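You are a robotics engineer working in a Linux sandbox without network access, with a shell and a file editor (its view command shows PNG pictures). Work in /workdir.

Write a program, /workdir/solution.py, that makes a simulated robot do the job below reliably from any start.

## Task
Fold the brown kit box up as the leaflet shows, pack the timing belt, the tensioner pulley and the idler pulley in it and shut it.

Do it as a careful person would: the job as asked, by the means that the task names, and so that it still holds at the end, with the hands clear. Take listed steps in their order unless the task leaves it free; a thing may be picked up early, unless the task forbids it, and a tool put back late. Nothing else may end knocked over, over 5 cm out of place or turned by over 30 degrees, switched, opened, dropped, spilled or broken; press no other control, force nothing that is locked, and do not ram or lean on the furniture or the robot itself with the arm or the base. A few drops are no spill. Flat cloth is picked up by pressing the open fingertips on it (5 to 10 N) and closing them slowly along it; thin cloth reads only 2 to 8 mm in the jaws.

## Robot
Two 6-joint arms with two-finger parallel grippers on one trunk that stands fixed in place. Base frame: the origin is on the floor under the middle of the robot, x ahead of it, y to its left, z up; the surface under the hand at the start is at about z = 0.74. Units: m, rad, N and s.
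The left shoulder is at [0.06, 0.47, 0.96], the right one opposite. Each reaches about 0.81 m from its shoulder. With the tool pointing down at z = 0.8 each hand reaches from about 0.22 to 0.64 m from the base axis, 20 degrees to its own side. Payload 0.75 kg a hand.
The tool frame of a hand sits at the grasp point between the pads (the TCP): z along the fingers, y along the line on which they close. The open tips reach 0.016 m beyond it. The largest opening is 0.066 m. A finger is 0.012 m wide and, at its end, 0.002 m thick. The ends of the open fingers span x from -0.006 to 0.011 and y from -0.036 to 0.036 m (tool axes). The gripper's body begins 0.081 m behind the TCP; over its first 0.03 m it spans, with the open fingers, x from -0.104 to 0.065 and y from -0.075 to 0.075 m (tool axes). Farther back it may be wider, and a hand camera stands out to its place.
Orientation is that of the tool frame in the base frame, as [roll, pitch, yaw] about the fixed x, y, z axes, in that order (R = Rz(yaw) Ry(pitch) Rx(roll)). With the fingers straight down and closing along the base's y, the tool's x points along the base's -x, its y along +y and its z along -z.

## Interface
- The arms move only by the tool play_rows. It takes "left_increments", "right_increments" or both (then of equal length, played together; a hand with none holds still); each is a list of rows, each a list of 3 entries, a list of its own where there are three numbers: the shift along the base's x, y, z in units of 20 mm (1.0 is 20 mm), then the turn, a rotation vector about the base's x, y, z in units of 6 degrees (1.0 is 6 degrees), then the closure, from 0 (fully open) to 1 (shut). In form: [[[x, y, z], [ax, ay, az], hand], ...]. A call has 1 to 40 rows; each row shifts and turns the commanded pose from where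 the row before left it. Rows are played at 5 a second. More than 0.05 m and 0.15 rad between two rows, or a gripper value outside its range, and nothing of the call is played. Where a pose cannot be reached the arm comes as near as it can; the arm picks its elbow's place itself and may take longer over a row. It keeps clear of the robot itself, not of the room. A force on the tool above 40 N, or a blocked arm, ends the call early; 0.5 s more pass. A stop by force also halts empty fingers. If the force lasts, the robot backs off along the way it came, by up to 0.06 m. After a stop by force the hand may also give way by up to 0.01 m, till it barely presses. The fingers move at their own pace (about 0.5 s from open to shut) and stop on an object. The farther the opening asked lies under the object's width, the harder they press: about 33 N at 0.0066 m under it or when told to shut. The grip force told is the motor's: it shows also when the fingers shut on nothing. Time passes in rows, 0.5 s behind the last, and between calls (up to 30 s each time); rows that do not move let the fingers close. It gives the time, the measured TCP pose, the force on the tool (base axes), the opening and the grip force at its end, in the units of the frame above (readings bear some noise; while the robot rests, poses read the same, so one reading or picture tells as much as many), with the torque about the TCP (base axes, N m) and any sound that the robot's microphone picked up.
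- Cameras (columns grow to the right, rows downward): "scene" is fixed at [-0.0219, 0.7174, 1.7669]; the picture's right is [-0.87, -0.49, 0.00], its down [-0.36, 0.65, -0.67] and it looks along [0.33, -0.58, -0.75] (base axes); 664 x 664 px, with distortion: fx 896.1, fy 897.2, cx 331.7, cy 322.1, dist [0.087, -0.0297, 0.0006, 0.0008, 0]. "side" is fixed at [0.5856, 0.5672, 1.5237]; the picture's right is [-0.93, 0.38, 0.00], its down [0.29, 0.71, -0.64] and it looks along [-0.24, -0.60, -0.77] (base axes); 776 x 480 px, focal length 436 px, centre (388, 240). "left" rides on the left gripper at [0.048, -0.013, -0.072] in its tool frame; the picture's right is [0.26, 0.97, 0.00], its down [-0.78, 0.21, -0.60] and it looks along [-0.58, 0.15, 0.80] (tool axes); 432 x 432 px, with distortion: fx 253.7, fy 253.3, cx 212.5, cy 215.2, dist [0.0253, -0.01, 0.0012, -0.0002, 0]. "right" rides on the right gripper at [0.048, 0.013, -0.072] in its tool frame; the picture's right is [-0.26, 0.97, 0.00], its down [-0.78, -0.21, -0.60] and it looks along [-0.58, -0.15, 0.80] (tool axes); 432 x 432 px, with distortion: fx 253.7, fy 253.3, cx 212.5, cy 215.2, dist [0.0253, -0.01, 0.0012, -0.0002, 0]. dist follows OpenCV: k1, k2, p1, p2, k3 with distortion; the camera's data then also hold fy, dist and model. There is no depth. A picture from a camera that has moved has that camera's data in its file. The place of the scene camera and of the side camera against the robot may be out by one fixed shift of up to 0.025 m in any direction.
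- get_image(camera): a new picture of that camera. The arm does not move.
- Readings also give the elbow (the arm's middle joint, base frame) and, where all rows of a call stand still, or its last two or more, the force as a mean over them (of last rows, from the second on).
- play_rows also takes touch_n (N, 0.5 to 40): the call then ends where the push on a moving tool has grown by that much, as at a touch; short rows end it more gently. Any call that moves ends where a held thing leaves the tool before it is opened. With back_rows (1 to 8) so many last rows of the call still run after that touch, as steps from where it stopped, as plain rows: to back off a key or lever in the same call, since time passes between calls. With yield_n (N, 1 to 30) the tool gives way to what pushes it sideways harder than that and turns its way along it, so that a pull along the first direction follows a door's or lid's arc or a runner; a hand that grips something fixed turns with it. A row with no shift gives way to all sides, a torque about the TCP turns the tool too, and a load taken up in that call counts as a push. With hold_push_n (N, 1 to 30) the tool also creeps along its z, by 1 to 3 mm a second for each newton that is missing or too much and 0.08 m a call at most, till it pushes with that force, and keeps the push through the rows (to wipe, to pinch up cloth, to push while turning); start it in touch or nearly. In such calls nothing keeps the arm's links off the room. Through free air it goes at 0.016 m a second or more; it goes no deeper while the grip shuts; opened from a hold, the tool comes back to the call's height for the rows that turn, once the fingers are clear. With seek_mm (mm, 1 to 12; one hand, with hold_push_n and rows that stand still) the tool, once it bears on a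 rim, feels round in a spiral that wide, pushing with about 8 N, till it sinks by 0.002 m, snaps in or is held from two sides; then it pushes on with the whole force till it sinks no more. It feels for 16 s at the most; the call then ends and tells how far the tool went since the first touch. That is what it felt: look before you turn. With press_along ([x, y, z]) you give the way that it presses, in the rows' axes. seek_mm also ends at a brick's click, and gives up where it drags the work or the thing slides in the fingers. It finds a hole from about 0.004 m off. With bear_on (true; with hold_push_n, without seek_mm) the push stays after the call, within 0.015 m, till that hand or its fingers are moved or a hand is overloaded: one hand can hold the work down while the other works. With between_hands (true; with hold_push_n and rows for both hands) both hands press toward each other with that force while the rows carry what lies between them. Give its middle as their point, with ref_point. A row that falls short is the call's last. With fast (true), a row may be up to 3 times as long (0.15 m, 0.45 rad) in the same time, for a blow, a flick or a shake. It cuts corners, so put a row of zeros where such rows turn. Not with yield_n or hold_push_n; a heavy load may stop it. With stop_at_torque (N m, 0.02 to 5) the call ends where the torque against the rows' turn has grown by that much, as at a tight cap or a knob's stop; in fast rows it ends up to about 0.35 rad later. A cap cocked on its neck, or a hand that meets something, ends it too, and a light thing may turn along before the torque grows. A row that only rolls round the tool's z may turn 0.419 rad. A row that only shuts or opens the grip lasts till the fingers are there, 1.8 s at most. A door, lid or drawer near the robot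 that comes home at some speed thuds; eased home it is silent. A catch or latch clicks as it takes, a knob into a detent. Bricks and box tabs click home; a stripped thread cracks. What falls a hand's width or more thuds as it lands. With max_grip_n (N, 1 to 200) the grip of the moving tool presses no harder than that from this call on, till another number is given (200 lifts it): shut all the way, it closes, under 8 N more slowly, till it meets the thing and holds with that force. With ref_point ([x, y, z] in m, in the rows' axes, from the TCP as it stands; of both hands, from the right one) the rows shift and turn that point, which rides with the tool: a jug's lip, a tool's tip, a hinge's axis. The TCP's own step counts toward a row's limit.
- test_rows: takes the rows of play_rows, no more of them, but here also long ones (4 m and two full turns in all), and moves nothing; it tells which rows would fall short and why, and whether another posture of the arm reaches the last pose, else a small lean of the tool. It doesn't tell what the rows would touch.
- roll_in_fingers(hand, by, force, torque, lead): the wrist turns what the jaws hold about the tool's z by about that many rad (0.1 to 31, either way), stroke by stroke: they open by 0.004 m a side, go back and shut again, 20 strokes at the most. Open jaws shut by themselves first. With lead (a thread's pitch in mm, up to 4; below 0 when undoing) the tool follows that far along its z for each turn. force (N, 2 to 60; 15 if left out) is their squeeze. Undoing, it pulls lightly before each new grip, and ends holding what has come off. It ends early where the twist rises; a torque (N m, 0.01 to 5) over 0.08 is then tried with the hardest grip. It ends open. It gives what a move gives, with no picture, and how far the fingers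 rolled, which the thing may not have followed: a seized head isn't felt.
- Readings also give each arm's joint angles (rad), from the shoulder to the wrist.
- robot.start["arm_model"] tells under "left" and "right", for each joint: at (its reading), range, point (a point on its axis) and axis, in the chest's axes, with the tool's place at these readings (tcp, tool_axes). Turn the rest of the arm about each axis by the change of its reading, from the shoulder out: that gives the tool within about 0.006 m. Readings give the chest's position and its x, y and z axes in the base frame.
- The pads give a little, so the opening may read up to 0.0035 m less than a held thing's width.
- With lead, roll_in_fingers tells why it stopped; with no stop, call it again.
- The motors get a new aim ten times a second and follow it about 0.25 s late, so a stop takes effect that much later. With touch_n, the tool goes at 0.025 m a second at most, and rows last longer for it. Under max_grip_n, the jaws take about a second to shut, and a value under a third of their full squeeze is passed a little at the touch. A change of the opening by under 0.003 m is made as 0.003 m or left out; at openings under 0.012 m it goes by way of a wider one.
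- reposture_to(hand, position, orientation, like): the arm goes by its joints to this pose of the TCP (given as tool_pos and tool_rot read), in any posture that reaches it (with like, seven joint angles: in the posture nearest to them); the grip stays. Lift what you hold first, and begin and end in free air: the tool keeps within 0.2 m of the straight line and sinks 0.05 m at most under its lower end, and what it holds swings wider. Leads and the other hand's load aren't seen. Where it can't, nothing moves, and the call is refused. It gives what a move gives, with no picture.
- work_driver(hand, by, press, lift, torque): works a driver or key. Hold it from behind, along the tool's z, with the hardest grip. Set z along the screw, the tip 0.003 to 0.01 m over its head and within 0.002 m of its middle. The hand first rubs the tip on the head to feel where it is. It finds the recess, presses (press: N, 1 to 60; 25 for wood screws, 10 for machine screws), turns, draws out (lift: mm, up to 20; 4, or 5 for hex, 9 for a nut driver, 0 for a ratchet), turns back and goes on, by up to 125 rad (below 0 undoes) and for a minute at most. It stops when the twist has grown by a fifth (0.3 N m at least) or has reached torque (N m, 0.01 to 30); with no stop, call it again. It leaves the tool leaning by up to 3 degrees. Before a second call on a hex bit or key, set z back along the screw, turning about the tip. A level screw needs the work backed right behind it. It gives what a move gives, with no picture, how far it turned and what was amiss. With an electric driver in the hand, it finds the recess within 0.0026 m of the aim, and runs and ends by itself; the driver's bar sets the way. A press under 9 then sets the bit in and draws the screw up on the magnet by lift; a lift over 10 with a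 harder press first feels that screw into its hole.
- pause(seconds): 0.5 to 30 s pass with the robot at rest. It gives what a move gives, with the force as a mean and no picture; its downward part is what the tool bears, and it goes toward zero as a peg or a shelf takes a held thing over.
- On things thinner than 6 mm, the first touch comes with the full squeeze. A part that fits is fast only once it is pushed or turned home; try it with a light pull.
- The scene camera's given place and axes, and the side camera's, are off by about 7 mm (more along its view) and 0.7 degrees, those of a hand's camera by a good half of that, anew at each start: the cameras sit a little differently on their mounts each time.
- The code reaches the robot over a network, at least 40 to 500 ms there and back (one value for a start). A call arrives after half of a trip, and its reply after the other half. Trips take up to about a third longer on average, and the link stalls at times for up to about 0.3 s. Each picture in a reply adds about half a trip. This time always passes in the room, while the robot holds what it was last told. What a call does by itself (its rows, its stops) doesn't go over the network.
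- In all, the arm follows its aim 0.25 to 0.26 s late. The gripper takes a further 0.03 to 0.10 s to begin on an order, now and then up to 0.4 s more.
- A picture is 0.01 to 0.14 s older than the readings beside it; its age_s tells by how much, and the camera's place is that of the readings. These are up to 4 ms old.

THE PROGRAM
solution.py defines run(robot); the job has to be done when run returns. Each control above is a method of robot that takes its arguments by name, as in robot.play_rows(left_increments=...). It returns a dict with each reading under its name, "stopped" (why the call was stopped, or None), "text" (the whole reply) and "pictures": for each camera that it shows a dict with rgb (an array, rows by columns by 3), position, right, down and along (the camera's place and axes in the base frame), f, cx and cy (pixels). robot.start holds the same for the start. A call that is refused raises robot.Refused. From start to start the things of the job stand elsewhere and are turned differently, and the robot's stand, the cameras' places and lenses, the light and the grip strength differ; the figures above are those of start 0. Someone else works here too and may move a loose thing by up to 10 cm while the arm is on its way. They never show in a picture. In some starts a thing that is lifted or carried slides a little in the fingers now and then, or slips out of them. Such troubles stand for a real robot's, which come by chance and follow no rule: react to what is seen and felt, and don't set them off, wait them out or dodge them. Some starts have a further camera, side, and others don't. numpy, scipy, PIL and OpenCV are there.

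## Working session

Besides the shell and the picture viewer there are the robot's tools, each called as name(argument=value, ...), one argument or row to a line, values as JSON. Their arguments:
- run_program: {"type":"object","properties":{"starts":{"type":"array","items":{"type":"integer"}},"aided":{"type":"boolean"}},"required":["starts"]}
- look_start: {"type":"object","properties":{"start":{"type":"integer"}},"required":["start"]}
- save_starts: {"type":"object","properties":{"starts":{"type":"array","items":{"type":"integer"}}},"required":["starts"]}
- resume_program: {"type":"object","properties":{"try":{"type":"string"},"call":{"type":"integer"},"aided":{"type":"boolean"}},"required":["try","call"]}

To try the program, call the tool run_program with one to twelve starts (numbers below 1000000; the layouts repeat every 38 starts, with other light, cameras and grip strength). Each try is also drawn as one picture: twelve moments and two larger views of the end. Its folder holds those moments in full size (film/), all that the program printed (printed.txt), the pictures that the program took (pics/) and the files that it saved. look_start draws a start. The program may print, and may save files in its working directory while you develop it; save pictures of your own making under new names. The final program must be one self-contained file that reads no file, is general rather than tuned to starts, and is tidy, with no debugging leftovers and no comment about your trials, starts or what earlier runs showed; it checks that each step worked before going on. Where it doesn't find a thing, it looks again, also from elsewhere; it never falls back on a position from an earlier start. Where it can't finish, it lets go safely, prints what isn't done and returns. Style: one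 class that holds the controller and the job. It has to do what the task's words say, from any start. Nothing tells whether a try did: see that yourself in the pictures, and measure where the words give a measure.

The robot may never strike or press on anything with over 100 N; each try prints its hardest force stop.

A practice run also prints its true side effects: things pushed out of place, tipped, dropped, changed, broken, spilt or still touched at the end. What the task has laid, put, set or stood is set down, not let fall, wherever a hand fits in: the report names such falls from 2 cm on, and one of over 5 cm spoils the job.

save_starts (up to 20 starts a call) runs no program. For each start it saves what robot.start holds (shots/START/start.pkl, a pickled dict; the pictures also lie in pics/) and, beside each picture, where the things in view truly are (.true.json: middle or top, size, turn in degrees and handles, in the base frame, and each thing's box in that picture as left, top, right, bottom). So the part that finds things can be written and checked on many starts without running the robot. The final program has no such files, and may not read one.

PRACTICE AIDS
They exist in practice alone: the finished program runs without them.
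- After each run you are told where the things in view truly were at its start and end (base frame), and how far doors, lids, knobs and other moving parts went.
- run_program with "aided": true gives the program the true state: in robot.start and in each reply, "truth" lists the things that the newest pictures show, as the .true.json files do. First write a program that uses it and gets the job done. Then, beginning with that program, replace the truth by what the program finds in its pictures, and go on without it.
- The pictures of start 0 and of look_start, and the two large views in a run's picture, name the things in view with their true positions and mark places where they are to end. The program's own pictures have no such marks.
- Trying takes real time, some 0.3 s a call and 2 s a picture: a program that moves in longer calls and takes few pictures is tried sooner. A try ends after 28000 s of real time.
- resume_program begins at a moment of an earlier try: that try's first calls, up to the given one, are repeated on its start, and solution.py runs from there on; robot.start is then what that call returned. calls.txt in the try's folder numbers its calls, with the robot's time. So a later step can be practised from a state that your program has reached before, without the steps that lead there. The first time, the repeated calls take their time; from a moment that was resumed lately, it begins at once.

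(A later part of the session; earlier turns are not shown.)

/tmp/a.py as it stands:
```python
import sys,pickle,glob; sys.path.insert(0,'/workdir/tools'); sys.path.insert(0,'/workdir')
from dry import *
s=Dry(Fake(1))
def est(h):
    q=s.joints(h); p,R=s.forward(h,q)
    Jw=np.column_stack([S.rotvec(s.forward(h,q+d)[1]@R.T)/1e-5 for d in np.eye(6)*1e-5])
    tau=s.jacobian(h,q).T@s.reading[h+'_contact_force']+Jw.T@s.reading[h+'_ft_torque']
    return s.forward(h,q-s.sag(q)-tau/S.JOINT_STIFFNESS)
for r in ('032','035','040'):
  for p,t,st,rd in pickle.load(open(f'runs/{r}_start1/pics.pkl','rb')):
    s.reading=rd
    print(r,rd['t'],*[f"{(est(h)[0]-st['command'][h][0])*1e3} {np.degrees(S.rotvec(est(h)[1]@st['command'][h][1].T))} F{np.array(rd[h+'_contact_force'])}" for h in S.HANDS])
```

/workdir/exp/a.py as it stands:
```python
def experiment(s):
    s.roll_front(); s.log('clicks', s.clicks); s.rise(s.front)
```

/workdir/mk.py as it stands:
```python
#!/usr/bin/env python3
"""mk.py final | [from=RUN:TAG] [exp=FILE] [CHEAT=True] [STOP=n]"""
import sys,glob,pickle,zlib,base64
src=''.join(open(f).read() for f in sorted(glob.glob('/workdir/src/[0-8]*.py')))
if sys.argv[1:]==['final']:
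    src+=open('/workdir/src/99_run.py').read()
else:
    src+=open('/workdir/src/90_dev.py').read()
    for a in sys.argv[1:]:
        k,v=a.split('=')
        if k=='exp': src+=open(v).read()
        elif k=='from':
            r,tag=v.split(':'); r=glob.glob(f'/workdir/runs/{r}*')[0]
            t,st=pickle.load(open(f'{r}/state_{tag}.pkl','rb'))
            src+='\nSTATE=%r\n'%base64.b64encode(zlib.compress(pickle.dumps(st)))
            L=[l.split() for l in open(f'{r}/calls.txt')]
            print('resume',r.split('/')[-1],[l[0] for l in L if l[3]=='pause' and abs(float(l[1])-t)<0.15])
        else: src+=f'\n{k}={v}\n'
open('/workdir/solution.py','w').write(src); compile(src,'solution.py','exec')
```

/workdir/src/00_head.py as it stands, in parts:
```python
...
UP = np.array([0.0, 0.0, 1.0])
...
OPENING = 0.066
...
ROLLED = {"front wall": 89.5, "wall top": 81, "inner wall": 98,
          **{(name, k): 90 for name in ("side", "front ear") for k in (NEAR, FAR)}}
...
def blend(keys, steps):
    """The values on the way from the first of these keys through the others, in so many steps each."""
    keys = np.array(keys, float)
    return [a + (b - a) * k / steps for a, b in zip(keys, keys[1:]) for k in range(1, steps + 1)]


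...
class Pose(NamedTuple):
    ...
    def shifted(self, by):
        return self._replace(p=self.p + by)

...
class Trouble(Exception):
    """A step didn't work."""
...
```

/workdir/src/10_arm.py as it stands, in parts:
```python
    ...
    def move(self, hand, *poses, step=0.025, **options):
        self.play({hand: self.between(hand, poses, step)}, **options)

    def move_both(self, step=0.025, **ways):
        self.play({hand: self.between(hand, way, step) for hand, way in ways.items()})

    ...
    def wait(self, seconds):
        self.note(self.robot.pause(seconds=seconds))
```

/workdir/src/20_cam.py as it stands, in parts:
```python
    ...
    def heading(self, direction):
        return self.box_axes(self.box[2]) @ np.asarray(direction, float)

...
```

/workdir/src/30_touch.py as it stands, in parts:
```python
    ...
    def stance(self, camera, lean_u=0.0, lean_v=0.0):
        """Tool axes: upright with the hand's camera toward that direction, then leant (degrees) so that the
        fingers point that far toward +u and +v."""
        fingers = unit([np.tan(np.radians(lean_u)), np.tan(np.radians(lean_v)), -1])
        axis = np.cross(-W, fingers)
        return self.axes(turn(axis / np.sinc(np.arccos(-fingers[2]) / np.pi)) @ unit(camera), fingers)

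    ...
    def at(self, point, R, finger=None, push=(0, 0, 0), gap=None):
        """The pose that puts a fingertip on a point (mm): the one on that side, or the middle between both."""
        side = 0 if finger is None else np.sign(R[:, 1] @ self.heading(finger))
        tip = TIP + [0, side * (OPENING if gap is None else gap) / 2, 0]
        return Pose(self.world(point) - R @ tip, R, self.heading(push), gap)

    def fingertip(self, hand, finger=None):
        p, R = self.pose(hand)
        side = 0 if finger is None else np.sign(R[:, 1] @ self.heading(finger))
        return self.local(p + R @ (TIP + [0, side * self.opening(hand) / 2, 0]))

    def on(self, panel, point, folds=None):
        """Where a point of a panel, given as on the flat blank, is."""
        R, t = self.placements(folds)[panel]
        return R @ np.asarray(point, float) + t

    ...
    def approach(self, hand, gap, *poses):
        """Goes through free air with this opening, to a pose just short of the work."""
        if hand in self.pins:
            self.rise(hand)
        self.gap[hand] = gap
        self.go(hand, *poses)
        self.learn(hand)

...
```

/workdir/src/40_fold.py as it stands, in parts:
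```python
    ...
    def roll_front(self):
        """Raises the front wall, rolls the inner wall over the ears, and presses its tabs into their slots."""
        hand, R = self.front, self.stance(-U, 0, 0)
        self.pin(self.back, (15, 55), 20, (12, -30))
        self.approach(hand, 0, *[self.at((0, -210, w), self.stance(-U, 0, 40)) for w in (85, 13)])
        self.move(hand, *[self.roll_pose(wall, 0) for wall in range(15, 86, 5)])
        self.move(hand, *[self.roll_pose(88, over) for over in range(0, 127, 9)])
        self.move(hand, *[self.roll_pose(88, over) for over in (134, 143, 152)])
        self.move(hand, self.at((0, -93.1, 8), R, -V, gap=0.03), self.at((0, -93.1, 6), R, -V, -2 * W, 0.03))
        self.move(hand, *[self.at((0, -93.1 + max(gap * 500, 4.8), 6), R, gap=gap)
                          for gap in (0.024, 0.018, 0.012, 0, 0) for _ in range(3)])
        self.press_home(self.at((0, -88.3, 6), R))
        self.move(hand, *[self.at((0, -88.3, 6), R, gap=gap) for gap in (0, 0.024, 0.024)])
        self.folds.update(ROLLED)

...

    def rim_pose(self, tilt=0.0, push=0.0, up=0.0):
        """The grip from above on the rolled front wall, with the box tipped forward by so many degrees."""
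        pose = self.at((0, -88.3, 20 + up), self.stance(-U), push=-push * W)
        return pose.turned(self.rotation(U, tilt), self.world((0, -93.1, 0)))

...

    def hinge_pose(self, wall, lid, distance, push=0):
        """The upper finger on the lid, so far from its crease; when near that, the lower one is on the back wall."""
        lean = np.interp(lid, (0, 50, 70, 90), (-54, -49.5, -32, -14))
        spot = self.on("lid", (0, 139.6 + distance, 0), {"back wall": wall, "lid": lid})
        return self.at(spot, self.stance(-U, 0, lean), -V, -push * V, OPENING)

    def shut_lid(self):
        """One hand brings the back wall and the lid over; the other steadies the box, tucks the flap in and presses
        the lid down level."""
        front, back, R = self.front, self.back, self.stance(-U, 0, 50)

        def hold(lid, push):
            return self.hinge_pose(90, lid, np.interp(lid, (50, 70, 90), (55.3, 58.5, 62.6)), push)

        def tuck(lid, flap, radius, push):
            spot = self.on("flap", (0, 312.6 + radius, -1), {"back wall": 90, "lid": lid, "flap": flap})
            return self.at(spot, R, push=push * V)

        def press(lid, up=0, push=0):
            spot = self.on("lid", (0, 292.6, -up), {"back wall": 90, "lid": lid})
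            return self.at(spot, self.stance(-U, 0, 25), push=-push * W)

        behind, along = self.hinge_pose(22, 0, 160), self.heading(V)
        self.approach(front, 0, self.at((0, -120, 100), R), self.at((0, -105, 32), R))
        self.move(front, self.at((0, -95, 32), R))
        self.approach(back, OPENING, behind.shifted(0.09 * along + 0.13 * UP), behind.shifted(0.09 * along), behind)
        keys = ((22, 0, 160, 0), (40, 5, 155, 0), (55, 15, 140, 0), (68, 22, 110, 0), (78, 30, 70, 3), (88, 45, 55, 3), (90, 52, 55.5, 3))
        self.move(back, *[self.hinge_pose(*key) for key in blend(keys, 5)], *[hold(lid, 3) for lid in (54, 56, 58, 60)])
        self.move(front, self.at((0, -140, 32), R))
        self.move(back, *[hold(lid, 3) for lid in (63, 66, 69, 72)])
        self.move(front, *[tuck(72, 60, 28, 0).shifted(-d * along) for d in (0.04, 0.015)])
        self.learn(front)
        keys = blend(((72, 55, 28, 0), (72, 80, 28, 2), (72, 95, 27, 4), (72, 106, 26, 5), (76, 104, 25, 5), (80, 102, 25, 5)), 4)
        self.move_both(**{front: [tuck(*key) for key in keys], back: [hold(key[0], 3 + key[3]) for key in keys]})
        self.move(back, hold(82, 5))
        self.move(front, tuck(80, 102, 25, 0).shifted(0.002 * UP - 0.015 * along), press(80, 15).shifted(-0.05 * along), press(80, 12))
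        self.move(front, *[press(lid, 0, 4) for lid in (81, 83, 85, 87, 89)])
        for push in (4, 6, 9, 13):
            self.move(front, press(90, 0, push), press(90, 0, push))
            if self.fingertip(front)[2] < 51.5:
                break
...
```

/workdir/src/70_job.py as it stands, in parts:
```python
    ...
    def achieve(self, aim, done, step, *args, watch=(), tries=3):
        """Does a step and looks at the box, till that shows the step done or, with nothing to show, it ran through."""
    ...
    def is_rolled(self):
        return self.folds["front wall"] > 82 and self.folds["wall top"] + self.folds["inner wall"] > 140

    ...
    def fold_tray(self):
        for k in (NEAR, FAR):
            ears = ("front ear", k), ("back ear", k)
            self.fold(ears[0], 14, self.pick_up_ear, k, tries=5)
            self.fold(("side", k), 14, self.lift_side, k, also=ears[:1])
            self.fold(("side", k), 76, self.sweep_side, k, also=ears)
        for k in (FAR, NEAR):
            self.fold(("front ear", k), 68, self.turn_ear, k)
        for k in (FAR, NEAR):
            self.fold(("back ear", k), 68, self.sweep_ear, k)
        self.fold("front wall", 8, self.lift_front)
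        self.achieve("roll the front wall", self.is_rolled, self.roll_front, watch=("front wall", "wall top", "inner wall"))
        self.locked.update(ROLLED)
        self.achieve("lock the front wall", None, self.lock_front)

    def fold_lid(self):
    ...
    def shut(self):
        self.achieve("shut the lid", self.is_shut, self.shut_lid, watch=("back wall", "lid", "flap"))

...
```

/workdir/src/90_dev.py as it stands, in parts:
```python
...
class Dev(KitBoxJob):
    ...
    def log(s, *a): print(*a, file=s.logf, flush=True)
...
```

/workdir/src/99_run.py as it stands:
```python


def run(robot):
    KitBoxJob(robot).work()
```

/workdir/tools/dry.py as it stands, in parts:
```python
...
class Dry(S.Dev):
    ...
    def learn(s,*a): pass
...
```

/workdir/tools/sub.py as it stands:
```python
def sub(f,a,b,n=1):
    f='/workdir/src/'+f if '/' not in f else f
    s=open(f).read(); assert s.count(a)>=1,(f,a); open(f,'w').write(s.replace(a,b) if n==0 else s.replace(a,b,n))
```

resume_program(
  try="059_start0",
  call=287,
  aided=true,
)

```text
start 0: the program ran to its end; ended at 640 s after 19 calls; force stops 0; side effects: kit box is still touched; picture: runs/062_start0/film.png
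truly, at the start (base frame, m): brown kit box middle [0.476, 0.014, 0.741], turned -170.0 degrees; timing belt middle [0.411, 0.346, 0.751], turned -13.0 degrees; brown kit box inside top [0.476, 0.013, 0.743], turned -170.0 degrees; tensioner pulley middle [0.405, -0.452, 0.751], turned 7.0 degrees; idler pulley middle [0.509, -0.429, 0.751], turned -142.0 degrees; brown kit box lid flap middle [0.536, -0.313, 0.741], turned to 0.0 degrees (shut 90.0, open 0.0); brown kit box right front ear middle [0.336, 0.108, 0.741], turned to -0.0 degrees (shut 90.0, open 0.0); brown kit box right lid wing middle [0.409, -0.231, 0.741], turned to 0.0 degrees (shut 90.0, open 0.0); brown kit box right side middle [0.357, -0.008, 0.741], turned to 0.0 degrees (shut 90.0, open 0.0); brown kit box lid middle [0.517, -0.208, 0.741], turned to 0.0 degrees (shut 90.0, open 0.0); brown kit box front wall middle [0.455, 0.128, 0.741], turned to -0.0 degrees (shut 90.0, open 0.0); brown kit box wall top middle [0.45, 0.155, 0.741], turned to -0.0 degrees (shut 90.0, open 0.0); brown kit box inner wall middle [0.445, 0.182, 0.741], turned to 0.0 degrees (shut 90.0, open 0.0); brown kit box left lid wing middle [0.627, -0.191, 0.741], turned to 0.0 degrees (shut 90.0, open 0.0); brown kit box right back ear middle [0.379, -0.121, 0.741], turned to 0.0 degrees (shut 90.0, open 0.0); brown kit box back wall middle [0.497, -0.1, 0.741], turned to -0.0 degrees (shut 90.0, open 0.0)
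truly, at the end (base frame, m): brown kit box middle [0.429, 0.071, 0.741], turned -176.0 degrees; timing belt middle [0.479, 0.38, 0.751], turned -11.0 degrees; brown kit box inside top [0.429, 0.069, 0.743], turned -176.0 degrees; tensioner pulley middle [0.405, -0.452, 0.751], turned 7.0 degrees; idler pulley middle [0.509, -0.429, 0.751], turned -142.0 degrees; brown kit box wall top middle [0.424, 0.159, 0.79], turned to 78.1 degrees (shut 90.0, open 0.0); brown kit box back wall middle [0.437, -0.044, 0.742], turned to 0.1 degrees (shut 90.0, open 0.0); brown kit box left back ear middle [0.505, -0.012, 0.766], turned to 90.2 degrees (shut 90.0, open 0.0); brown kit box inner wall middle [0.424, 0.156, 0.767], turned to 100.8 degrees (shut 90.0, open 0.0); brown kit box front wall middle [0.424, 0.163, 0.766], turned to 89.5 degrees (shut 90.0, open 0.0); brown kit box right back ear middle [0.366, -0.023, 0.765], turned to 86.5 degrees (shut 90.0, open 0.0); brown kit box left front ear middle [0.491, 0.164, 0.766], turned to 89.6 degrees (shut 90.0, open 0.0); brown kit box left side middle [0.526, 0.077, 0.766], turned to 89.2 degrees (shut 90.0, open 0.0); brown kit box right front ear middle [0.357, 0.155, 0.765], turned to 89.6 degrees (shut 90.0, open 0.0); brown kit box right side middle [0.333, 0.065, 0.766], turned to 90.3 degrees (shut 90.0, open 0.0); brown kit box lid middle [0.443, -0.155, 0.742], turned to -0.1 degrees (shut 90.0, open 0.0)
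truly, parts that move: brown kit box lid flap turns from 90 (shut) to 0 (open) degrees: 0 at the start, 0 to 0 on the way, 0 at the end; brown kit box right front ear turns from 90 (shut) to 0 (open) degrees: -0 at the start, -0 to 91.5 on the way, 89.6 at the end; brown kit box right lid wing turns from 90 (shut) to 0 (open) degrees: 0 at the start, 0 to 0 on the way, 0 at the end; brown kit box right side turns from 90 (shut) to 0 (open) degrees: 0 at the start, 0 to 90.3 on the way, 90.3 at the end; brown kit box lid turns from 90 (shut) to 0 (open) degrees: 0 at the start, -0.1 to 0 on the way, -0.1 at the end; brown kit box front wall turns from 90 (shut) to 0 (open) degrees: -0 at the start, -0 to 90.6 on the way, 89.5 at the end; brown kit box wall top turns from 90 (shut) to 0 (open) degrees: -0 at the start, -0 to 98.3 on the way, 78.1 at the end; brown kit box inner wall turns from 90 (shut) to 0 (open) degrees: 0 at the start, 0 to 109.5 on the way, 100.8 at the end
steps 0
```

```bash
cd /workdir && tail -n +7 runs/062_start0/log.txt | cut -c1-150
```

```text
      .roll_front:988 F[  3.8 -78.   13.6] e[3.7 0.2 2.3] F[-2 -4  7] g28.3 | box [0 1] 0 fw90 wt98 iw53 sN90 feN90 beN87 sF92 feF91 beF90
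      .roll_front:989 F[  2.5 -76.9   6.9] e[2.4 1.1 0.9] F[ 0 -2  5] g29.7 | box [-1  1] 0 fw90 wt98 iw56 sN90 feN90 beN87 sF91 feF90 beF90
      .roll_front:990 F[  2.6 -86.3   7.1] e[2.5 1.8 1.1] F[ 5  6 -1] g8.3 | box [0 2] 0 fw90 wt71 iw110 sN90 feN90 beN86 sF89 feF90 beF90
      .press_home:1000 F[  2.5 -86.3   7. ] e[2.4 1.8 1. ] F[5 5 9] g8.3 | box [0 2] 0 fw90 wt71 iw110 sN90 feN90 beN86 sF89 feF90 beF90
      .press_home:1000 F[  2.6 -86.2   6.9] e[2.4 1.9 0.9] F[ 4  6 12] g8.3 | box [0 2] 0 fw90 wt71 iw109 sN90 feN90 beN86 sF89 feF90 beF90
      .press_home:1000 F[  2.6 -86.2   6.8] e[2.4 1.9 0.8] F[ 6  7 15] g8.3 | box [0 2] 0 fw90 wt71 iw109 sN90 feN90 beN86 sF89 feF90 beF90
      .press_home:1000 F[  2.4 -86.2   6.7] e[2.2 1.9 0.7] F[ 9  8 17] g8.3 | box [0 2] 0 fw90 wt72 iw108 sN90 feN90 beN86 sF89 feF90 beF90
      .press_home:1000 F[  2.6 -86.    6.4] e[2.4 2.  0.4] F[10 10 20] g8.3 | box [-1  2] 0 fw90 wt73 iw107 sN90 feN90 beN86 sF89 feF90 beF90
      .press_home:1000 F[  2.6 -86.1   6.1] e[2.3 1.9 0.1] F[11 11 22] g8.5 | box [-1  2] 0 fw90 wt75 iw105 sN90 feN90 beN86 sF89 feF90 beF90
      .press_home:1000 F[  2.5 -86.1   5.9] e[ 2.2  1.9 -0.1] F[14 14 24] g8.5 | box [-1  2] 0 fw90 wt77 iw103 sN90 feN90 beN86 sF89 feF90 beF90
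      .press_home:1001 F[  1.  -86.8   6.7] e[0.9 1.3 0.7] F[ 0  1 -5] g8.3 | box [-2  2] -1 fw90 wt78 iw102 sN90 feN90 beN86 sF89 feF90 beF90
      .roll_front:993 F[ -1.  -88.8   7. ] e[-1.  -0.6  1. ] F[-2 -3 -1] g24.3 | box [-2  2] -1 fw90 wt78 iw101 sN90 feN90 beN86 sF89 feF90 beF90
clicks 0
```

```bash
cd /workdir && cat > /tmp/e.py <<'E'
s=open('/workdir/src/40_fold.py').read()
a=s.index('        self.move(hand, self.at((0, -93.1, 8), R, -V, gap=0.03)'); b=s.index('    def rim_pose')
s=s[:a]+'''        self.move(hand, self.at((0, -93.1, 8), R, -V, gap=0.03), self.at((0, -93.1, 7), R, -V, -2 * W, 0.03))
        self.seat_tabs()

    def seat_tabs(self):
        """Pinches the rolled wall low down, which brings its tabs over their slots, and pushes harder and harder
        till both have clicked in."""
        hand, R = self.front, self.stance(-U)
        self.move(hand, *[self.at((0, -93.1 + max(gap * 500, 4.8), 7), R, gap=gap)
                          for gap in (0.024, 0.018, 0.012, 0, 0) for _ in range(3)])
        for force in range(8, 37, 4):
            if self.clicks < 2 and np.linalg.norm(self.reading[hand + "_contact_force"]) < 33:
                self.move(hand, *[self.at((0, -88.3, 7.5 - force / 8), R, push=-force * W)] * 3)
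        self.move(hand, *[self.at((0, -88.3, self.fingertip(hand)[2]), R, gap=gap) for gap in (0, 0, 0.024, 0.024)])
        self.folds.update(ROLLED)

    def lock_front(self):
        """Rolls the front wall, or takes it anew if it stands rolled but its tabs aren't home."""
        if not self.is_rolled():
            self.clicks = 0
            return self.roll_front()
        self.approach(self.front, 0.03, self.rim_pose(up=75), self.rim_pose(up=40))
        self.move(self.front, self.rim_pose(up=-13), step=0.012)
        self.seat_tabs()

'''+s[b:]
open('/workdir/src/40_fold.py','w').write(s)
import sys; sys.path.insert(0,'/workdir/tools')
from sub import sub
sub('70_job.py','''        self.achieve("roll the front wall", self.is_rolled, self.roll_front, watch=("front wall", "wall top", "inner wall"))
        self.locked.update(ROLLED)
        self.achieve("lock the front wall", None, self.lock_front)
''','''        self.achieve("lock the front wall", lambda: self.is_rolled() and self.clicks >= 2, self.lock_front,
                     watch=("front wall", "wall top", "inner wall"), tries=4)
        self.locked.update(ROLLED)
        self.folds.update(ROLLED)
''')
E
python3 /tmp/e.py; ./mk.py from=059_start0:16 exp=exp/a.py
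```

```text
resume 059_start0 ['287']
```

resume_program(
  try="059_start0",
  call=287,
  aided=true,
)

```text
start 0: the program ran to its end; ended at 634 s after 14 calls; force stops 0; side effects: kit box is still touched; picture: runs/063_start0/film.png
truly, at the start (base frame, m): brown kit box middle [0.476, 0.014, 0.741], turned -170.0 degrees; timing belt middle [0.411, 0.346, 0.751], turned -13.0 degrees; brown kit box inside top [0.476, 0.013, 0.743], turned -170.0 degrees; tensioner pulley middle [0.405, -0.452, 0.751], turned 7.0 degrees; idler pulley middle [0.509, -0.429, 0.751], turned -142.0 degrees; brown kit box lid flap middle [0.536, -0.313, 0.741], turned to 0.0 degrees (shut 90.0, open 0.0); brown kit box right front ear middle [0.336, 0.108, 0.741], turned to -0.0 degrees (shut 90.0, open 0.0); brown kit box right lid wing middle [0.409, -0.231, 0.741], turned to 0.0 degrees (shut 90.0, open 0.0); brown kit box right side middle [0.357, -0.008, 0.741], turned to 0.0 degrees (shut 90.0, open 0.0); brown kit box lid middle [0.517, -0.208, 0.741], turned to 0.0 degrees (shut 90.0, open 0.0); brown kit box front wall middle [0.455, 0.128, 0.741], turned to -0.0 degrees (shut 90.0, open 0.0); brown kit box wall top middle [0.45, 0.155, 0.741], turned to -0.0 degrees (shut 90.0, open 0.0); brown kit box inner wall middle [0.445, 0.182, 0.741], turned to 0.0 degrees (shut 90.0, open 0.0); brown kit box left lid wing middle [0.627, -0.191, 0.741], turned to 0.0 degrees (shut 90.0, open 0.0); brown kit box right back ear middle [0.379, -0.121, 0.741], turned to 0.0 degrees (shut 90.0, open 0.0); brown kit box back wall middle [0.497, -0.1, 0.741], turned to -0.0 degrees (shut 90.0, open 0.0)
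truly, at the end (base frame, m): brown kit box middle [0.431, 0.073, 0.741], turned -177.0 degrees; timing belt middle [0.479, 0.38, 0.751], turned -11.0 degrees; brown kit box inside top [0.431, 0.071, 0.743], turned -177.0 degrees; tensioner pulley middle [0.405, -0.452, 0.751], turned 7.0 degrees; idler pulley middle [0.509, -0.429, 0.751], turned -142.0 degrees; brown kit box wall top middle [0.426, 0.161, 0.79], turned to 79.9 degrees (shut 90.0, open 0.0); brown kit box back wall middle [0.438, -0.043, 0.741], turned to 0.0 degrees (shut 90.0, open 0.0); brown kit box left back ear middle [0.506, -0.011, 0.766], turned to 90.2 degrees (shut 90.0, open 0.0); brown kit box inner wall middle [0.426, 0.157, 0.767], turned to 99.1 degrees (shut 90.0, open 0.0); brown kit box front wall middle [0.425, 0.165, 0.766], turned to 89.5 degrees (shut 90.0, open 0.0); brown kit box right back ear middle [0.367, -0.021, 0.765], turned to 86.6 degrees (shut 90.0, open 0.0); brown kit box left front ear middle [0.493, 0.165, 0.766], turned to 89.6 degrees (shut 90.0, open 0.0); brown kit box left side middle [0.528, 0.079, 0.766], turned to 88.7 degrees (shut 90.0, open 0.0); brown kit box right front ear middle [0.359, 0.157, 0.765], turned to 89.6 degrees (shut 90.0, open 0.0); brown kit box right side middle [0.335, 0.067, 0.766], turned to 90.3 degrees (shut 90.0, open 0.0); brown kit box lid middle [0.445, -0.153, 0.741], turned to -0.0 degrees (shut 90.0, open 0.0)
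truly, parts that move: brown kit box lid flap turns from 90 (shut) to 0 (open) degrees: 0 at the start, 0 to 0 on the way, 0 at the end; brown kit box right front ear turns from 90 (shut) to 0 (open) degrees: -0 at the start, -0 to 91.3 on the way, 89.6 at the end; brown kit box right lid wing turns from 90 (shut) to 0 (open) degrees: 0 at the start, 0 to 0 on the way, 0 at the end; brown kit box right side turns from 90 (shut) to 0 (open) degrees: 0 at the start, 0 to 90.3 on the way, 90.3 at the end; brown kit box lid turns from 90 (shut) to 0 (open) degrees: 0 at the start, 0 to 0 on the way, -0 at the end; brown kit box front wall turns from 90 (shut) to 0 (open) degrees: -0 at the start, -0 to 90.6 on the way, 89.5 at the end; brown kit box wall top turns from 90 (shut) to 0 (open) degrees: -0 at the start, -0 to 98.4 on the way, 79.9 at the end; brown kit box inner wall turns from 90 (shut) to 0 (open) degrees: 0 at the start, 0 to 109.1 on the way, 99.1 at the end
steps 0
```

```bash
cd /workdir && tail -n +7 runs/063_start0/log.txt | cut -c1-150
```

```text
      .roll_front:989 F[  3.4 -78.7  10.6] e[ 3.3 -0.6  3.6] F[-5 -6  8] g28.5 | box [0 0] 0 fw90 wt98 iw55 sN90 feN90 beN87 sF91 feF91 beF90
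      .seat_tabs:996 F[  3.5 -88.4  10.9] e[ 3.4 -0.1  3.9] F[ 1  1 -2] g8.5 | box [0 0] 0 fw90 wt71 iw109 sN90 feN90 beN87 sF88 feF90 beF90
      .seat_tabs:1000 F[  3.5 -88.3  10.8] e[3.4 0.  4.3] F[-2 -1 11] g8.5 | box [0 0] 0 fw90 wt71 iw109 sN90 feN90 beN87 sF88 feF90 beF90
      .seat_tabs:1000 F[  3.6 -88.3  10.6] e[ 3.4 -0.1  4.6] F[ 0 -2 16] g8.5 | box [0 0] 0 fw90 wt72 iw108 sN90 feN90 beN87 sF88 feF90 beF90
      .seat_tabs:1000 F[  3.6 -88.3  10.4] e[ 3.4 -0.   4.9] F[-1 -1 22] g8.5 | box [0 0] 0 fw90 wt74 iw107 sN90 feN90 beN87 sF88 feF90 beF90
   >> heard: click, click
      .seat_tabs:1000 F[  3.5 -88.2   9.6] e[3.4 0.1 4.6] F[ 1  1 27] g8.5 | box [0 0] 0 fw90 wt80 iw100 sN90 feN90 beN87 sF89 feF90 beF90
      .seat_tabs:1001 F[  2.1 -89.8   9.8] e[ 2.1 -1.5  0.3] F[ 0  1 -2] g24.5 | box [0 0] 0 fw90 wt80 iw99 sN90 feN90 beN87 sF89 feF90 beF90
clicks 2
```

```bash
cd /workdir && cat > /tmp/e.py <<'E'
import sys; sys.path.insert(0,'/workdir/tools')
from sub import sub
sub('40_fold.py','''            self.clicks = 0
            return self.roll_front()''','''            return self.roll_front()''')
sub('70_job.py','lambda: self.is_rolled() and self.clicks >= 2','lambda: self.clicks >= 2')
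s=open('/workdir/src/40_fold.py').read()
s=s[:s.index('    def hinge_pose')]+'''    def hinge_pose(self, wall, lid, distance, push=0):
        """The upper finger on the lid, so far from its crease; when near that, the lower one is on the back wall."""
        lean = np.interp(lid, (0, 50, 70, 90), (-54, -49.5, -32, -14))
        spot = self.on("lid", (0, 139.6 + distance, 0), {"back wall": wall, "lid": lid})
        return self.at(spot, self.stance(-U, 0, lean), -V, -push * V, OPENING)

    def lid_pose(self, lid, push=3):
        """The fingers across the hinge: they hold the back wall upright and the lid at an angle."""
        return self.hinge_pose(90, lid, np.interp(lid, (50, 70, 90), (55.3, 58.5, 62.6)), push)

    def felt_lid(self):
        """The lid's angle, as the finger on it tells."""
        _, v, w = self.fingertip(self.back, -V)
        return np.degrees(np.arctan2(91.6 - v, w - 49.5))

    def bring_lid_over(self):
        """Pushes the back wall upright before the lid comes down, lest the wings land on the back ears.  A lid that
        is still stiff serves as the lever; once it is creased, the push has to go on the wall itself."""
        front, back, R, along = self.front, self.back, self.stance(-U, 0, 50), self.heading(V)
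        if self.folds["lid"] < 25:
            keys = ((22, 0, 160, 0), (40, 5, 155, 0), (55, 15, 140, 0), (68, 22, 110, 0), (78, 30, 70, 3), (88, 45, 55, 3),
                    (90, 52, 55.5, 3))
            way = [self.hinge_pose(*key) for key in (keys[0], *blend(keys, 5))]
        else:
            keys = ((self.folds["back wall"] - 15, 0, 0), (70, 3, 0), (90, 4, 0), (90, 2, 0.03), (90, 3, OPENING))
            way = [self.at(self.on("back wall", (0, 134, 0), {"back wall": wall}), self.stance(-U, 0, -54), V, -push * V, gap)
                   for wall, push, gap in (keys[0], *blend(keys, 6))]
        self.approach(front, 0, self.at((0, -120, 100), R), self.at((0, -105, 32), R))
        self.move(front, self.at((0, -95, 32), R))
        self.approach(back, way[0].gap, way[0].shifted(0.09 * along + 0.13 * UP), way[0].shifted(0.09 * along), way[0])
        self.move(back, *way, *map(self.lid_pose, (54, 56, 58, 60)))
        self.move(front, self.at((0, -140, 32), R))

    def tuck_flap(self):
        """Holds the flap in with one finger while the other hand lowers the lid, till the flap is behind the wall."""
        front, back, along = self.front, self.back, self.heading(V)

        def pose(lid, flap, radius, push):
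            spot = self.on("flap", (0, 312.6 + radius, -1), {"back wall": 90, "lid": lid, "flap": flap})
            return self.at(spot, self.stance(-U, 0, 50), push=push * V)

        self.move(back, *map(self.lid_pose, (63, 66, 69, 72)))
        if self.felt_lid() < 61:
            raise Trouble("the wings don't go in")
        self.move(front, *[pose(72, 60, 28, 0).shifted(-d * along) for d in (0.04, 0.015)])
        self.learn(front)
        keys = blend(((72, 55, 28, 0), (72, 80, 28, 2), (72, 95, 27, 4), (72, 106, 26, 5), (76, 104, 25, 5), (80, 102, 25, 5)), 4)
        self.move_both(**{front: [pose(*key) for key in keys], back: [self.lid_pose(key[0], 3 + key[3]) for key in keys]})
        for lid in range(82, 97, 2):
            if self.felt_lid() < 80:
                self.move(back, self.lid_pose(lid, 6))
        self.move(front, pose(80, 102, 25, 0).shifted(0.002 * UP - 0.015 * along))

    def press_lid(self):
        """Presses the lid down level; tells whether it went, or the flap stands on the front wall."""
        hand, along = self.front, self.heading(V)

        def pose(lid, up=0, push=0):
            spot = self.on("lid", (0, 292.6, -up), {"back wall": 90, "lid": lid})
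            return self.at(spot, self.stance(-U, 0, 25), push=-push * W)

        aside = pose(80, 15).shifted(-0.05 * along)
        self.move(hand, aside, pose(80, 12), *[pose(lid, 0, 3) for lid in (81, 83, 85)])
        if self.fingertip(hand)[2] > 72:
            self.move(hand, pose(80, 15), aside.shifted(-0.03 * along))
            return False
        self.move(hand, pose(87, 0, 4), pose(89, 0, 4))
        for push in (4, 6, 9, 13):
            self.move(hand, pose(90, 0, push), pose(90, 0, push))
            if self.fingertip(hand)[2] < 51.5:
                break
        self.wait(15)
        self.move(self.back, self.lid_pose(82, 0).shifted(0.03 * (along + UP)))
        self.move(hand, pose(90, 20), step=0.005)
        return True

    def shut_lid(self):
        self.bring_lid_over()
        self.folds.update({"back wall": 48, "lid": 47})
        for _ in range(3):
            self.tuck_flap()
            if self.press_lid():
                self.folds.update({"back wall": 88, "lid": 92, "flap": 87})
                return
        raise Trouble("the flap doesn't go in")
'''
open('/workdir/src/40_fold.py','w').write(s)
E
python3 /tmp/e.py; cat > exp/a.py <<'E'
def experiment(s):
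    s.skip = 0
    tf = s.tuck_flap; n = [0]
    def tuck():
        n[0] += 1
        if n[0] == 1:
            s.move(s.back, *map(s.lid_pose, (63, 66, 69, 72, 76, 80))); s.wait(5); raise Trouble('test')
        if n[0] == 2:
            s.felt_lid = lambda: 85
        tf(); s.__dict__.pop('felt_lid', None); s.log('felt', s.felt_lid())
    s.tuck_flap = tuck
    s.state = lambda: {}
    s.shut()
E
./mk.py from=059_start16:29 exp=exp/a.py
```

```text
resume 059_start16 ['532']
```

resume_program(
  try="059_start16",
  call=532,
  aided=true,
)

```text
start 16: the program ran to its end; ended at 1420 s after 44 calls; force stops 0; side effects: none; picture: runs/064_start16/film.png
truly, at the start (base frame, m): brown kit box middle [0.386, -0.24, 0.741], turned -2.0 degrees; timing belt middle [0.342, 0.301, 0.751], turned -8.0 degrees; brown kit box inside top [0.386, -0.238, 0.743], turned -2.0 degrees; tensioner pulley middle [0.61, -0.498, 0.751], turned -176.0 degrees; idler pulley middle [0.335, -0.484, 0.751], turned 49.0 degrees; brown kit box left lid wing middle [0.285, -0.006, 0.741], turned to 0.0 degrees (shut 90.0, open 0.0); brown kit box left back ear middle [0.27, -0.12, 0.741], turned to 0.0 degrees (shut 90.0, open 0.0); brown kit box lid middle [0.395, -0.014, 0.741], turned to 0.0 degrees (shut 90.0, open 0.0); brown kit box inner wall middle [0.378, -0.41, 0.741], turned to 0.0 degrees (shut 90.0, open 0.0); brown kit box wall top middle [0.38, -0.383, 0.741], turned to -0.0 degrees (shut 90.0, open 0.0); brown kit box back wall middle [0.39, -0.124, 0.741], turned to -0.0 degrees (shut 90.0, open 0.0); brown kit box front wall middle [0.381, -0.356, 0.741], turned to -0.0 degrees (shut 90.0, open 0.0); brown kit box lid flap middle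 [0.399, 0.092, 0.741], turned to 0.0 degrees (shut 90.0, open 0.0); brown kit box right front ear middle [0.501, -0.362, 0.741], turned to -0.0 degrees (shut 90.0, open 0.0); brown kit box left front ear middle [0.26, -0.352, 0.741], turned to -0.0 degrees (shut 90.0, open 0.0); brown kit box left side middle [0.265, -0.235, 0.741], turned to 0.0 degrees (shut 90.0, open 0.0)
truly, at the end (base frame, m): brown kit box wall top middle [0.398, -0.085, 0.79], turned to 83.2 degrees (shut 90.0, open 0.0); brown kit box front wall middle [0.398, -0.088, 0.766], turned to 89.4 degrees (shut 90.0, open 0.0); brown kit box inner wall middle [0.398, -0.081, 0.767], turned to 95.9 degrees (shut 90.0, open 0.0); brown kit box lid flap middle [0.398, -0.077, 0.765], turned to 85.5 degrees (shut 90.0, open 0.0); brown kit box lid middle [0.401, 0.011, 0.787], turned to 94.3 degrees (shut 90.0, open 0.0); brown kit box left lid wing middle [0.31, 0.01, 0.768], turned to 95.2 degrees (shut 90.0, open 0.0); brown kit box left side middle [0.304, 0.006, 0.766], turned to 90.4 degrees (shut 90.0, open 0.0); brown kit box right lid wing middle [0.493, 0.006, 0.768], turned to 89.5 degrees (shut 90.0, open 0.0); brown kit box right side middle [0.497, 0.001, 0.766], turned to 89.9 degrees (shut 90.0, open 0.0); brown kit box back wall middle [0.403, 0.096, 0.766], turned to 87.5 degrees (shut 90.0, open 0.0); box leaflet middle [0.739, -0.11, 0.873], turned -99.0 degrees
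truly, parts that move: brown kit box left lid wing turns from 90 (shut) to 0 (open) degrees: 0 at the start, -0.4 to 160.5 on the way, 95.2 at the end; brown kit box left back ear turns from 90 (shut) to 0 (open) degrees: 0 at the start, -77.4 to 148.4 on the way, 89.4 at the end; brown kit box lid turns from 90 (shut) to 0 (open) degrees: 0 at the start, -1.1 to 94.3 on the way, 94.3 at the end; brown kit box inner wall turns from 90 (shut) to 0 (open) degrees: 0 at the start, 0 to 109.4 on the way, 95.9 at the end; brown kit box wall top turns from 90 (shut) to 0 (open) degrees: -0 at the start, -0 to 98.3 on the way, 83.2 at the end; brown kit box back wall turns from 90 (shut) to 0 (open) degrees: -0 at the start, -0.8 to 90.5 on the way, 87.5 at the end; brown kit box front wall turns from 90 (shut) to 0 (open) degrees: -0 at the start, -0 to 90.6 on the way, 89.4 at the end; brown kit box lid flap turns from 90 (shut) to 0 (open) degrees: 0 at the start, 0 to 112.3 on the way, 85.5 at the end
Trouble on the way to shut the lid: test.
steps 1
```

```bash
cd /workdir; cat runs/064_start16/log.txt | cut -c1-220
```

```text
1 shut_lid  t=1300
      .bring_lid_over:1167 F[  -3.7 -107.1   31.6] e[-3.7 -2.1 -0.3] F[-3 -3  2] g0.0 | box [-2 -1] 0 fw89 wt83 iw96 bw37 lid7 flap64 sN90 feN90 wN95 sF90 feF90 beF90
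      .bring_lid_over:1168 F[  0.  -95.4  31.2] e[-0.1 -0.3 -0.8] F[-4 -4  3] g0.0 | box [-2 -1] 0 fw90 wt83 iw96 flap64 sN90 feN90 beN87 wN95 sF90 feF90 beF90
      .bring_lid_over:1169 B[ -1.2 304.6  50.9] e[-1.2  0.1 -0.3] F[ 5  1 -4] g65.8 | box [-2  0] 0 fw90 wt83 iw96 bw38 lid7 flap64 sN90 feN90 wN95 sF90 feF90 wF90
      .bring_lid_over:1170 B[ 1.9 69.1 61.9] e[1.9 1.  4.2] F[-1  3 -2] g65.5 | box [-2  0] 0 fw90 wt83 iw96 bw90 lid55 flap64 feN90 beN90 feF90 beF90 wF90
      .bring_lid_over:1171 F[   2.4 -138.2   30.6] e[ 2.3  1.8 -1.4] F[ 5  3 -4] g0.0 | box [-2  0] 0 fw89 wt83 iw96 bw90 lid55 feN90 beN90 wN95 feF90 beF90 wF90
      .tuck:1565 B[ 2.2 62.8 52.1] e[2.1 0.3 3.5] F[-5  5  3] g65.8 | box [-2 -1] 0 fw89 wt83 iw96 bw90 lid76 flap64 feN90 beN90 feF90 beF90 wF90
   TROUBLE test ['shut_lid:1220', 'tuck:1565']
      .let_go:800 B[ 3.9 62.6 53.9] e[1.3 0.2 2. ] F[ 2 -1 -2] g65.8 | box [-2 -1] 0 fw89 wt83 iw96 bw90 lid75 flap64 feN90 beN90 feF90 beF90 wF90
      .let_go:801 B[ 3.4 83.3 98.5] e[1.1 1.3 0.5] F[ 5 -4 -2] g65.8 | box [-2 -1] 0 fw89 wt83 iw96 bw74 lid57 feN90 beN89 wN95 feF90 beF90 wF90
      .let_go:800 F[   2.7 -137.    31.4] e[0.9 1.8 0.2] F[-4 -3  2] g16.1 | box [-2 -1] 0 fw89 wt83 iw96 bw74 lid57 feN90 beN89 wN95 feF90 beF90 wF90
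      .let_go:801 F[   3.7 -175.7   62.9] e[ 2.2  1.4 -0.5] F[ 4  2 -4] g16.1 | box [-2 -1] 0 fw89 wt83 iw96 bw74 lid57 flap64 beN89 wN95 feF90 beF90 wF90
   seen [ 0 -1  0] wt90(83) iw101(96) bw48 lid46 flap64 feN84(90) beN92(88) feF98(90) beF92 wF88 [-1  0
      .bring_lid_over:1167 F[  -0.7 -107.6   32.1] e[-0.6 -2.6  0.2] F[-4 -3  2] g0.0 | box [-1  0] 0 fw89 wt83 iw96 bw50 lid44 flap64 sN90 beN88 wN95 sF90 beF90
      .bring_lid_over:1168 F[  1.5 -95.   31.4] e[ 1.5  0.  -0.6] F[-4 -3  2] g0.0 | box [-1  0] 0 fw89 wt83 iw96 bw50 lid44 flap64 sN90 beN88 wN95 sF90 beF90
      .bring_lid_over:1169 B[ -2.9 128.6  25.8] e[-2.8  0.6  2.5] F[-5  2  3] g0.0 | box [-1  0] 0 fw90 wt83 iw96 bw50 lid44 sN90 beN88 wN95 sF90 beF90 wF90
      .bring_lid_over:1170 B[ 1.3 66.5 57.1] e[ 1.2 -1.5 -0.7] F[-1  1 -2] g65.8 | box [-1 -2] 0 fw90 wt83 iw96 bw90 lid60 flap64 beN90 wN95 sF90 beF90 wF90
      .bring_lid_over:1171 F[   3.4 -139.7   31.7] e[ 3.3  0.3 -0.3] F[ 3  2 -4] g0.0 | box [-1 -2] 0 fw89 wt83 iw96 bw90 lid60 flap64 beN90 wN95 sF90 beF90 wF90
      .tuck_flap:1181 B[ 2.1 63.7 54. ] e[ 2.  -0.7  1.4] F[-4  5  3] g65.8 | box [-1 -2] 0 fw89 wt83 iw96 bw90 lid70 flap64 beN90 wN95 sF90 beF90 wF90
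      .tuck_flap:1184 F[  -0.2 -109.1   85.7] e[-0.1  1.3 -0.4] F[-4 -3  2] g0.0 | box [-1 -2] 0 fw89 wt83 iw96 bw90 lid70 flap64 beN90 wN95 sF90 beF90 wF90
      .tuck_flap:1187 F[  4.9 -80.1  55.1] e[4.8 0.2 0.5] F[ 0 -3  2] g0.0 B[ 3.1 60.1 51. ] e[ 3.  -2.3  2.4] F[-6  9  3] g66.0 | box [-1 -3] 0 fw89 wt83 iw96 bw90 lid77 flap109 beN90 wN95 sF90 beF90 wF90
      .tuck_flap:1191 F[  2.3 -93.6  55. ] e[ 2.3  1.8 -1.4] F[ 3  3 -3] g0.0 | box [-2 -6] 0 fw89 wt83 iw96 bw90 lid77 flap96 beN90 wN95 sF90 beF90 wF90
felt 76.62530214686232
      .press_lid:1202 F[  0.7 -60.   64.2] e[ 0.7  0.7 -0.1] F[0 1 3] g0.0 | box [-2 -6] 0 fw89 wt83 iw96 bw90 lid84 flap94 beN90 wN95 sF90 beF90 wF90
      .press_lid:1206 F[  0.5 -60.9  52.8] e[ 0.6  0.6 -0.8] F[1 1 3] g0.0 | box [-2 -6] 0 fw89 wt83 iw96 bw90 lid89 flap91 beN90 wN95 sF90 beF90 wF90
      .press_lid:1208 F[  0.3 -61.   48.6] e[ 0.4  0.4 -2.4] F[0 0 3] g0.0 | box [-2 -7] 0 fw89 wt83 iw96 bw90 lid91 flap90 beN90 wN95 sF90 beF90 wF90
      .press_lid:1212 B[ 3.  92.4 75.5] e[ 3.   0.3 -2.1] F[ 5 -3 -3] g65.8 | box [-2 -7] 0 fw89 wt83 iw96 bw90 lid92 flap89 beN90 wN95 sF90 beF90 wF90
      .press_lid:1213 F[  2.4 -60.4  69.1] e[ 2.4  1.1 -1.9] F[-1  0 -3] g0.0 | box [-2 -7] 0 fw89 wt83 iw96 bw88 lid94 flap86 beN89 wN95 sF90 beF89 wF90
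   seen [ 0 -8  0] wt90(83) iw101(96) bw87 lid94 flap62(86) beN88 wN80(95) beF88 wF62(90) [-2  0
```

```bash
cd /workdir && python3 - <<'E'
import sys; sys.path.insert(0,'/workdir/tools')
from sub import sub
sub('40_fold.py','''        self.move(hand, pose(90, 20), step=0.005)
''','''        self.move(hand, pose(90, 20), step=0.005)
        self.wait(10)
''')
E
./mk.py; cat > tools/lg.sh <<'E'
#!/bin/bash
# brief log of runs
for r in "$@"; do for d in /workdir/runs/$r*; do echo "== $d"; grep -v '^      \.' $d/log.txt | grep -v 'held thing left\|^   left \[\|^   right \[' | awk '/^      match/{ if ($0 ~ /(scene|side|left|right) 0\.[0-7]/ ) m=m" "$(3)":"$(4)":"$(5); next} {if(m){print "      low"m; m=""} print}' | cut -c1-150 | awk '/^[0-9]/{printf "\n%s",$0; next}{sub(/^ +/," | "); printf "%s",$0}'; echo; done; done
E
chmod +x tools/lg.sh; tools/lg.sh 059_start16 | head -12
```

```text
== /workdir/runs/059_start16

1 survey 0.19 t=5survey [ 382.3 -242.1   -2.6] [-3.7 -2.1 -0. ] | seen [ 0 -1  0]  [0 1
2 clear_bench  t=100 | low belt:left:0.30 pulley:right:0.50 | seen [0 0 0]  [0 1
3 slide_blank  t=146 | seen [ -3 -26   2]  [-1  0 | seen [ 1 -7  1]  [-1 -1
4 survey 0.1 t=193survey [421.9 -86.9   1.2] [-4.1 -1.9 -0. ] | seen [0 0 0]  [0 0
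5 pick_up_ear[-1]  t=290 | seen [ 1 -2  0] feN23 [-1  1
6 lift_side[-1]  t=322 | seen [1 0 0] sN24 feN28 [-1  0
7 sweep_side[-1]  t=354 | seen [2 0 0] sN98 feN-44 beN-44 [0 1
8 pick_up_ear[1]  t=396 | seen [1 0 0] feF20 [-1  1
9 lift_side[1]  t=421 | seen [0 0 0] sF24 feF26 [-1  1
10 sweep_side[1]  t=453 | seen [-5 -3 -2] sF85 feF-2 beF-3 [-2  1
```

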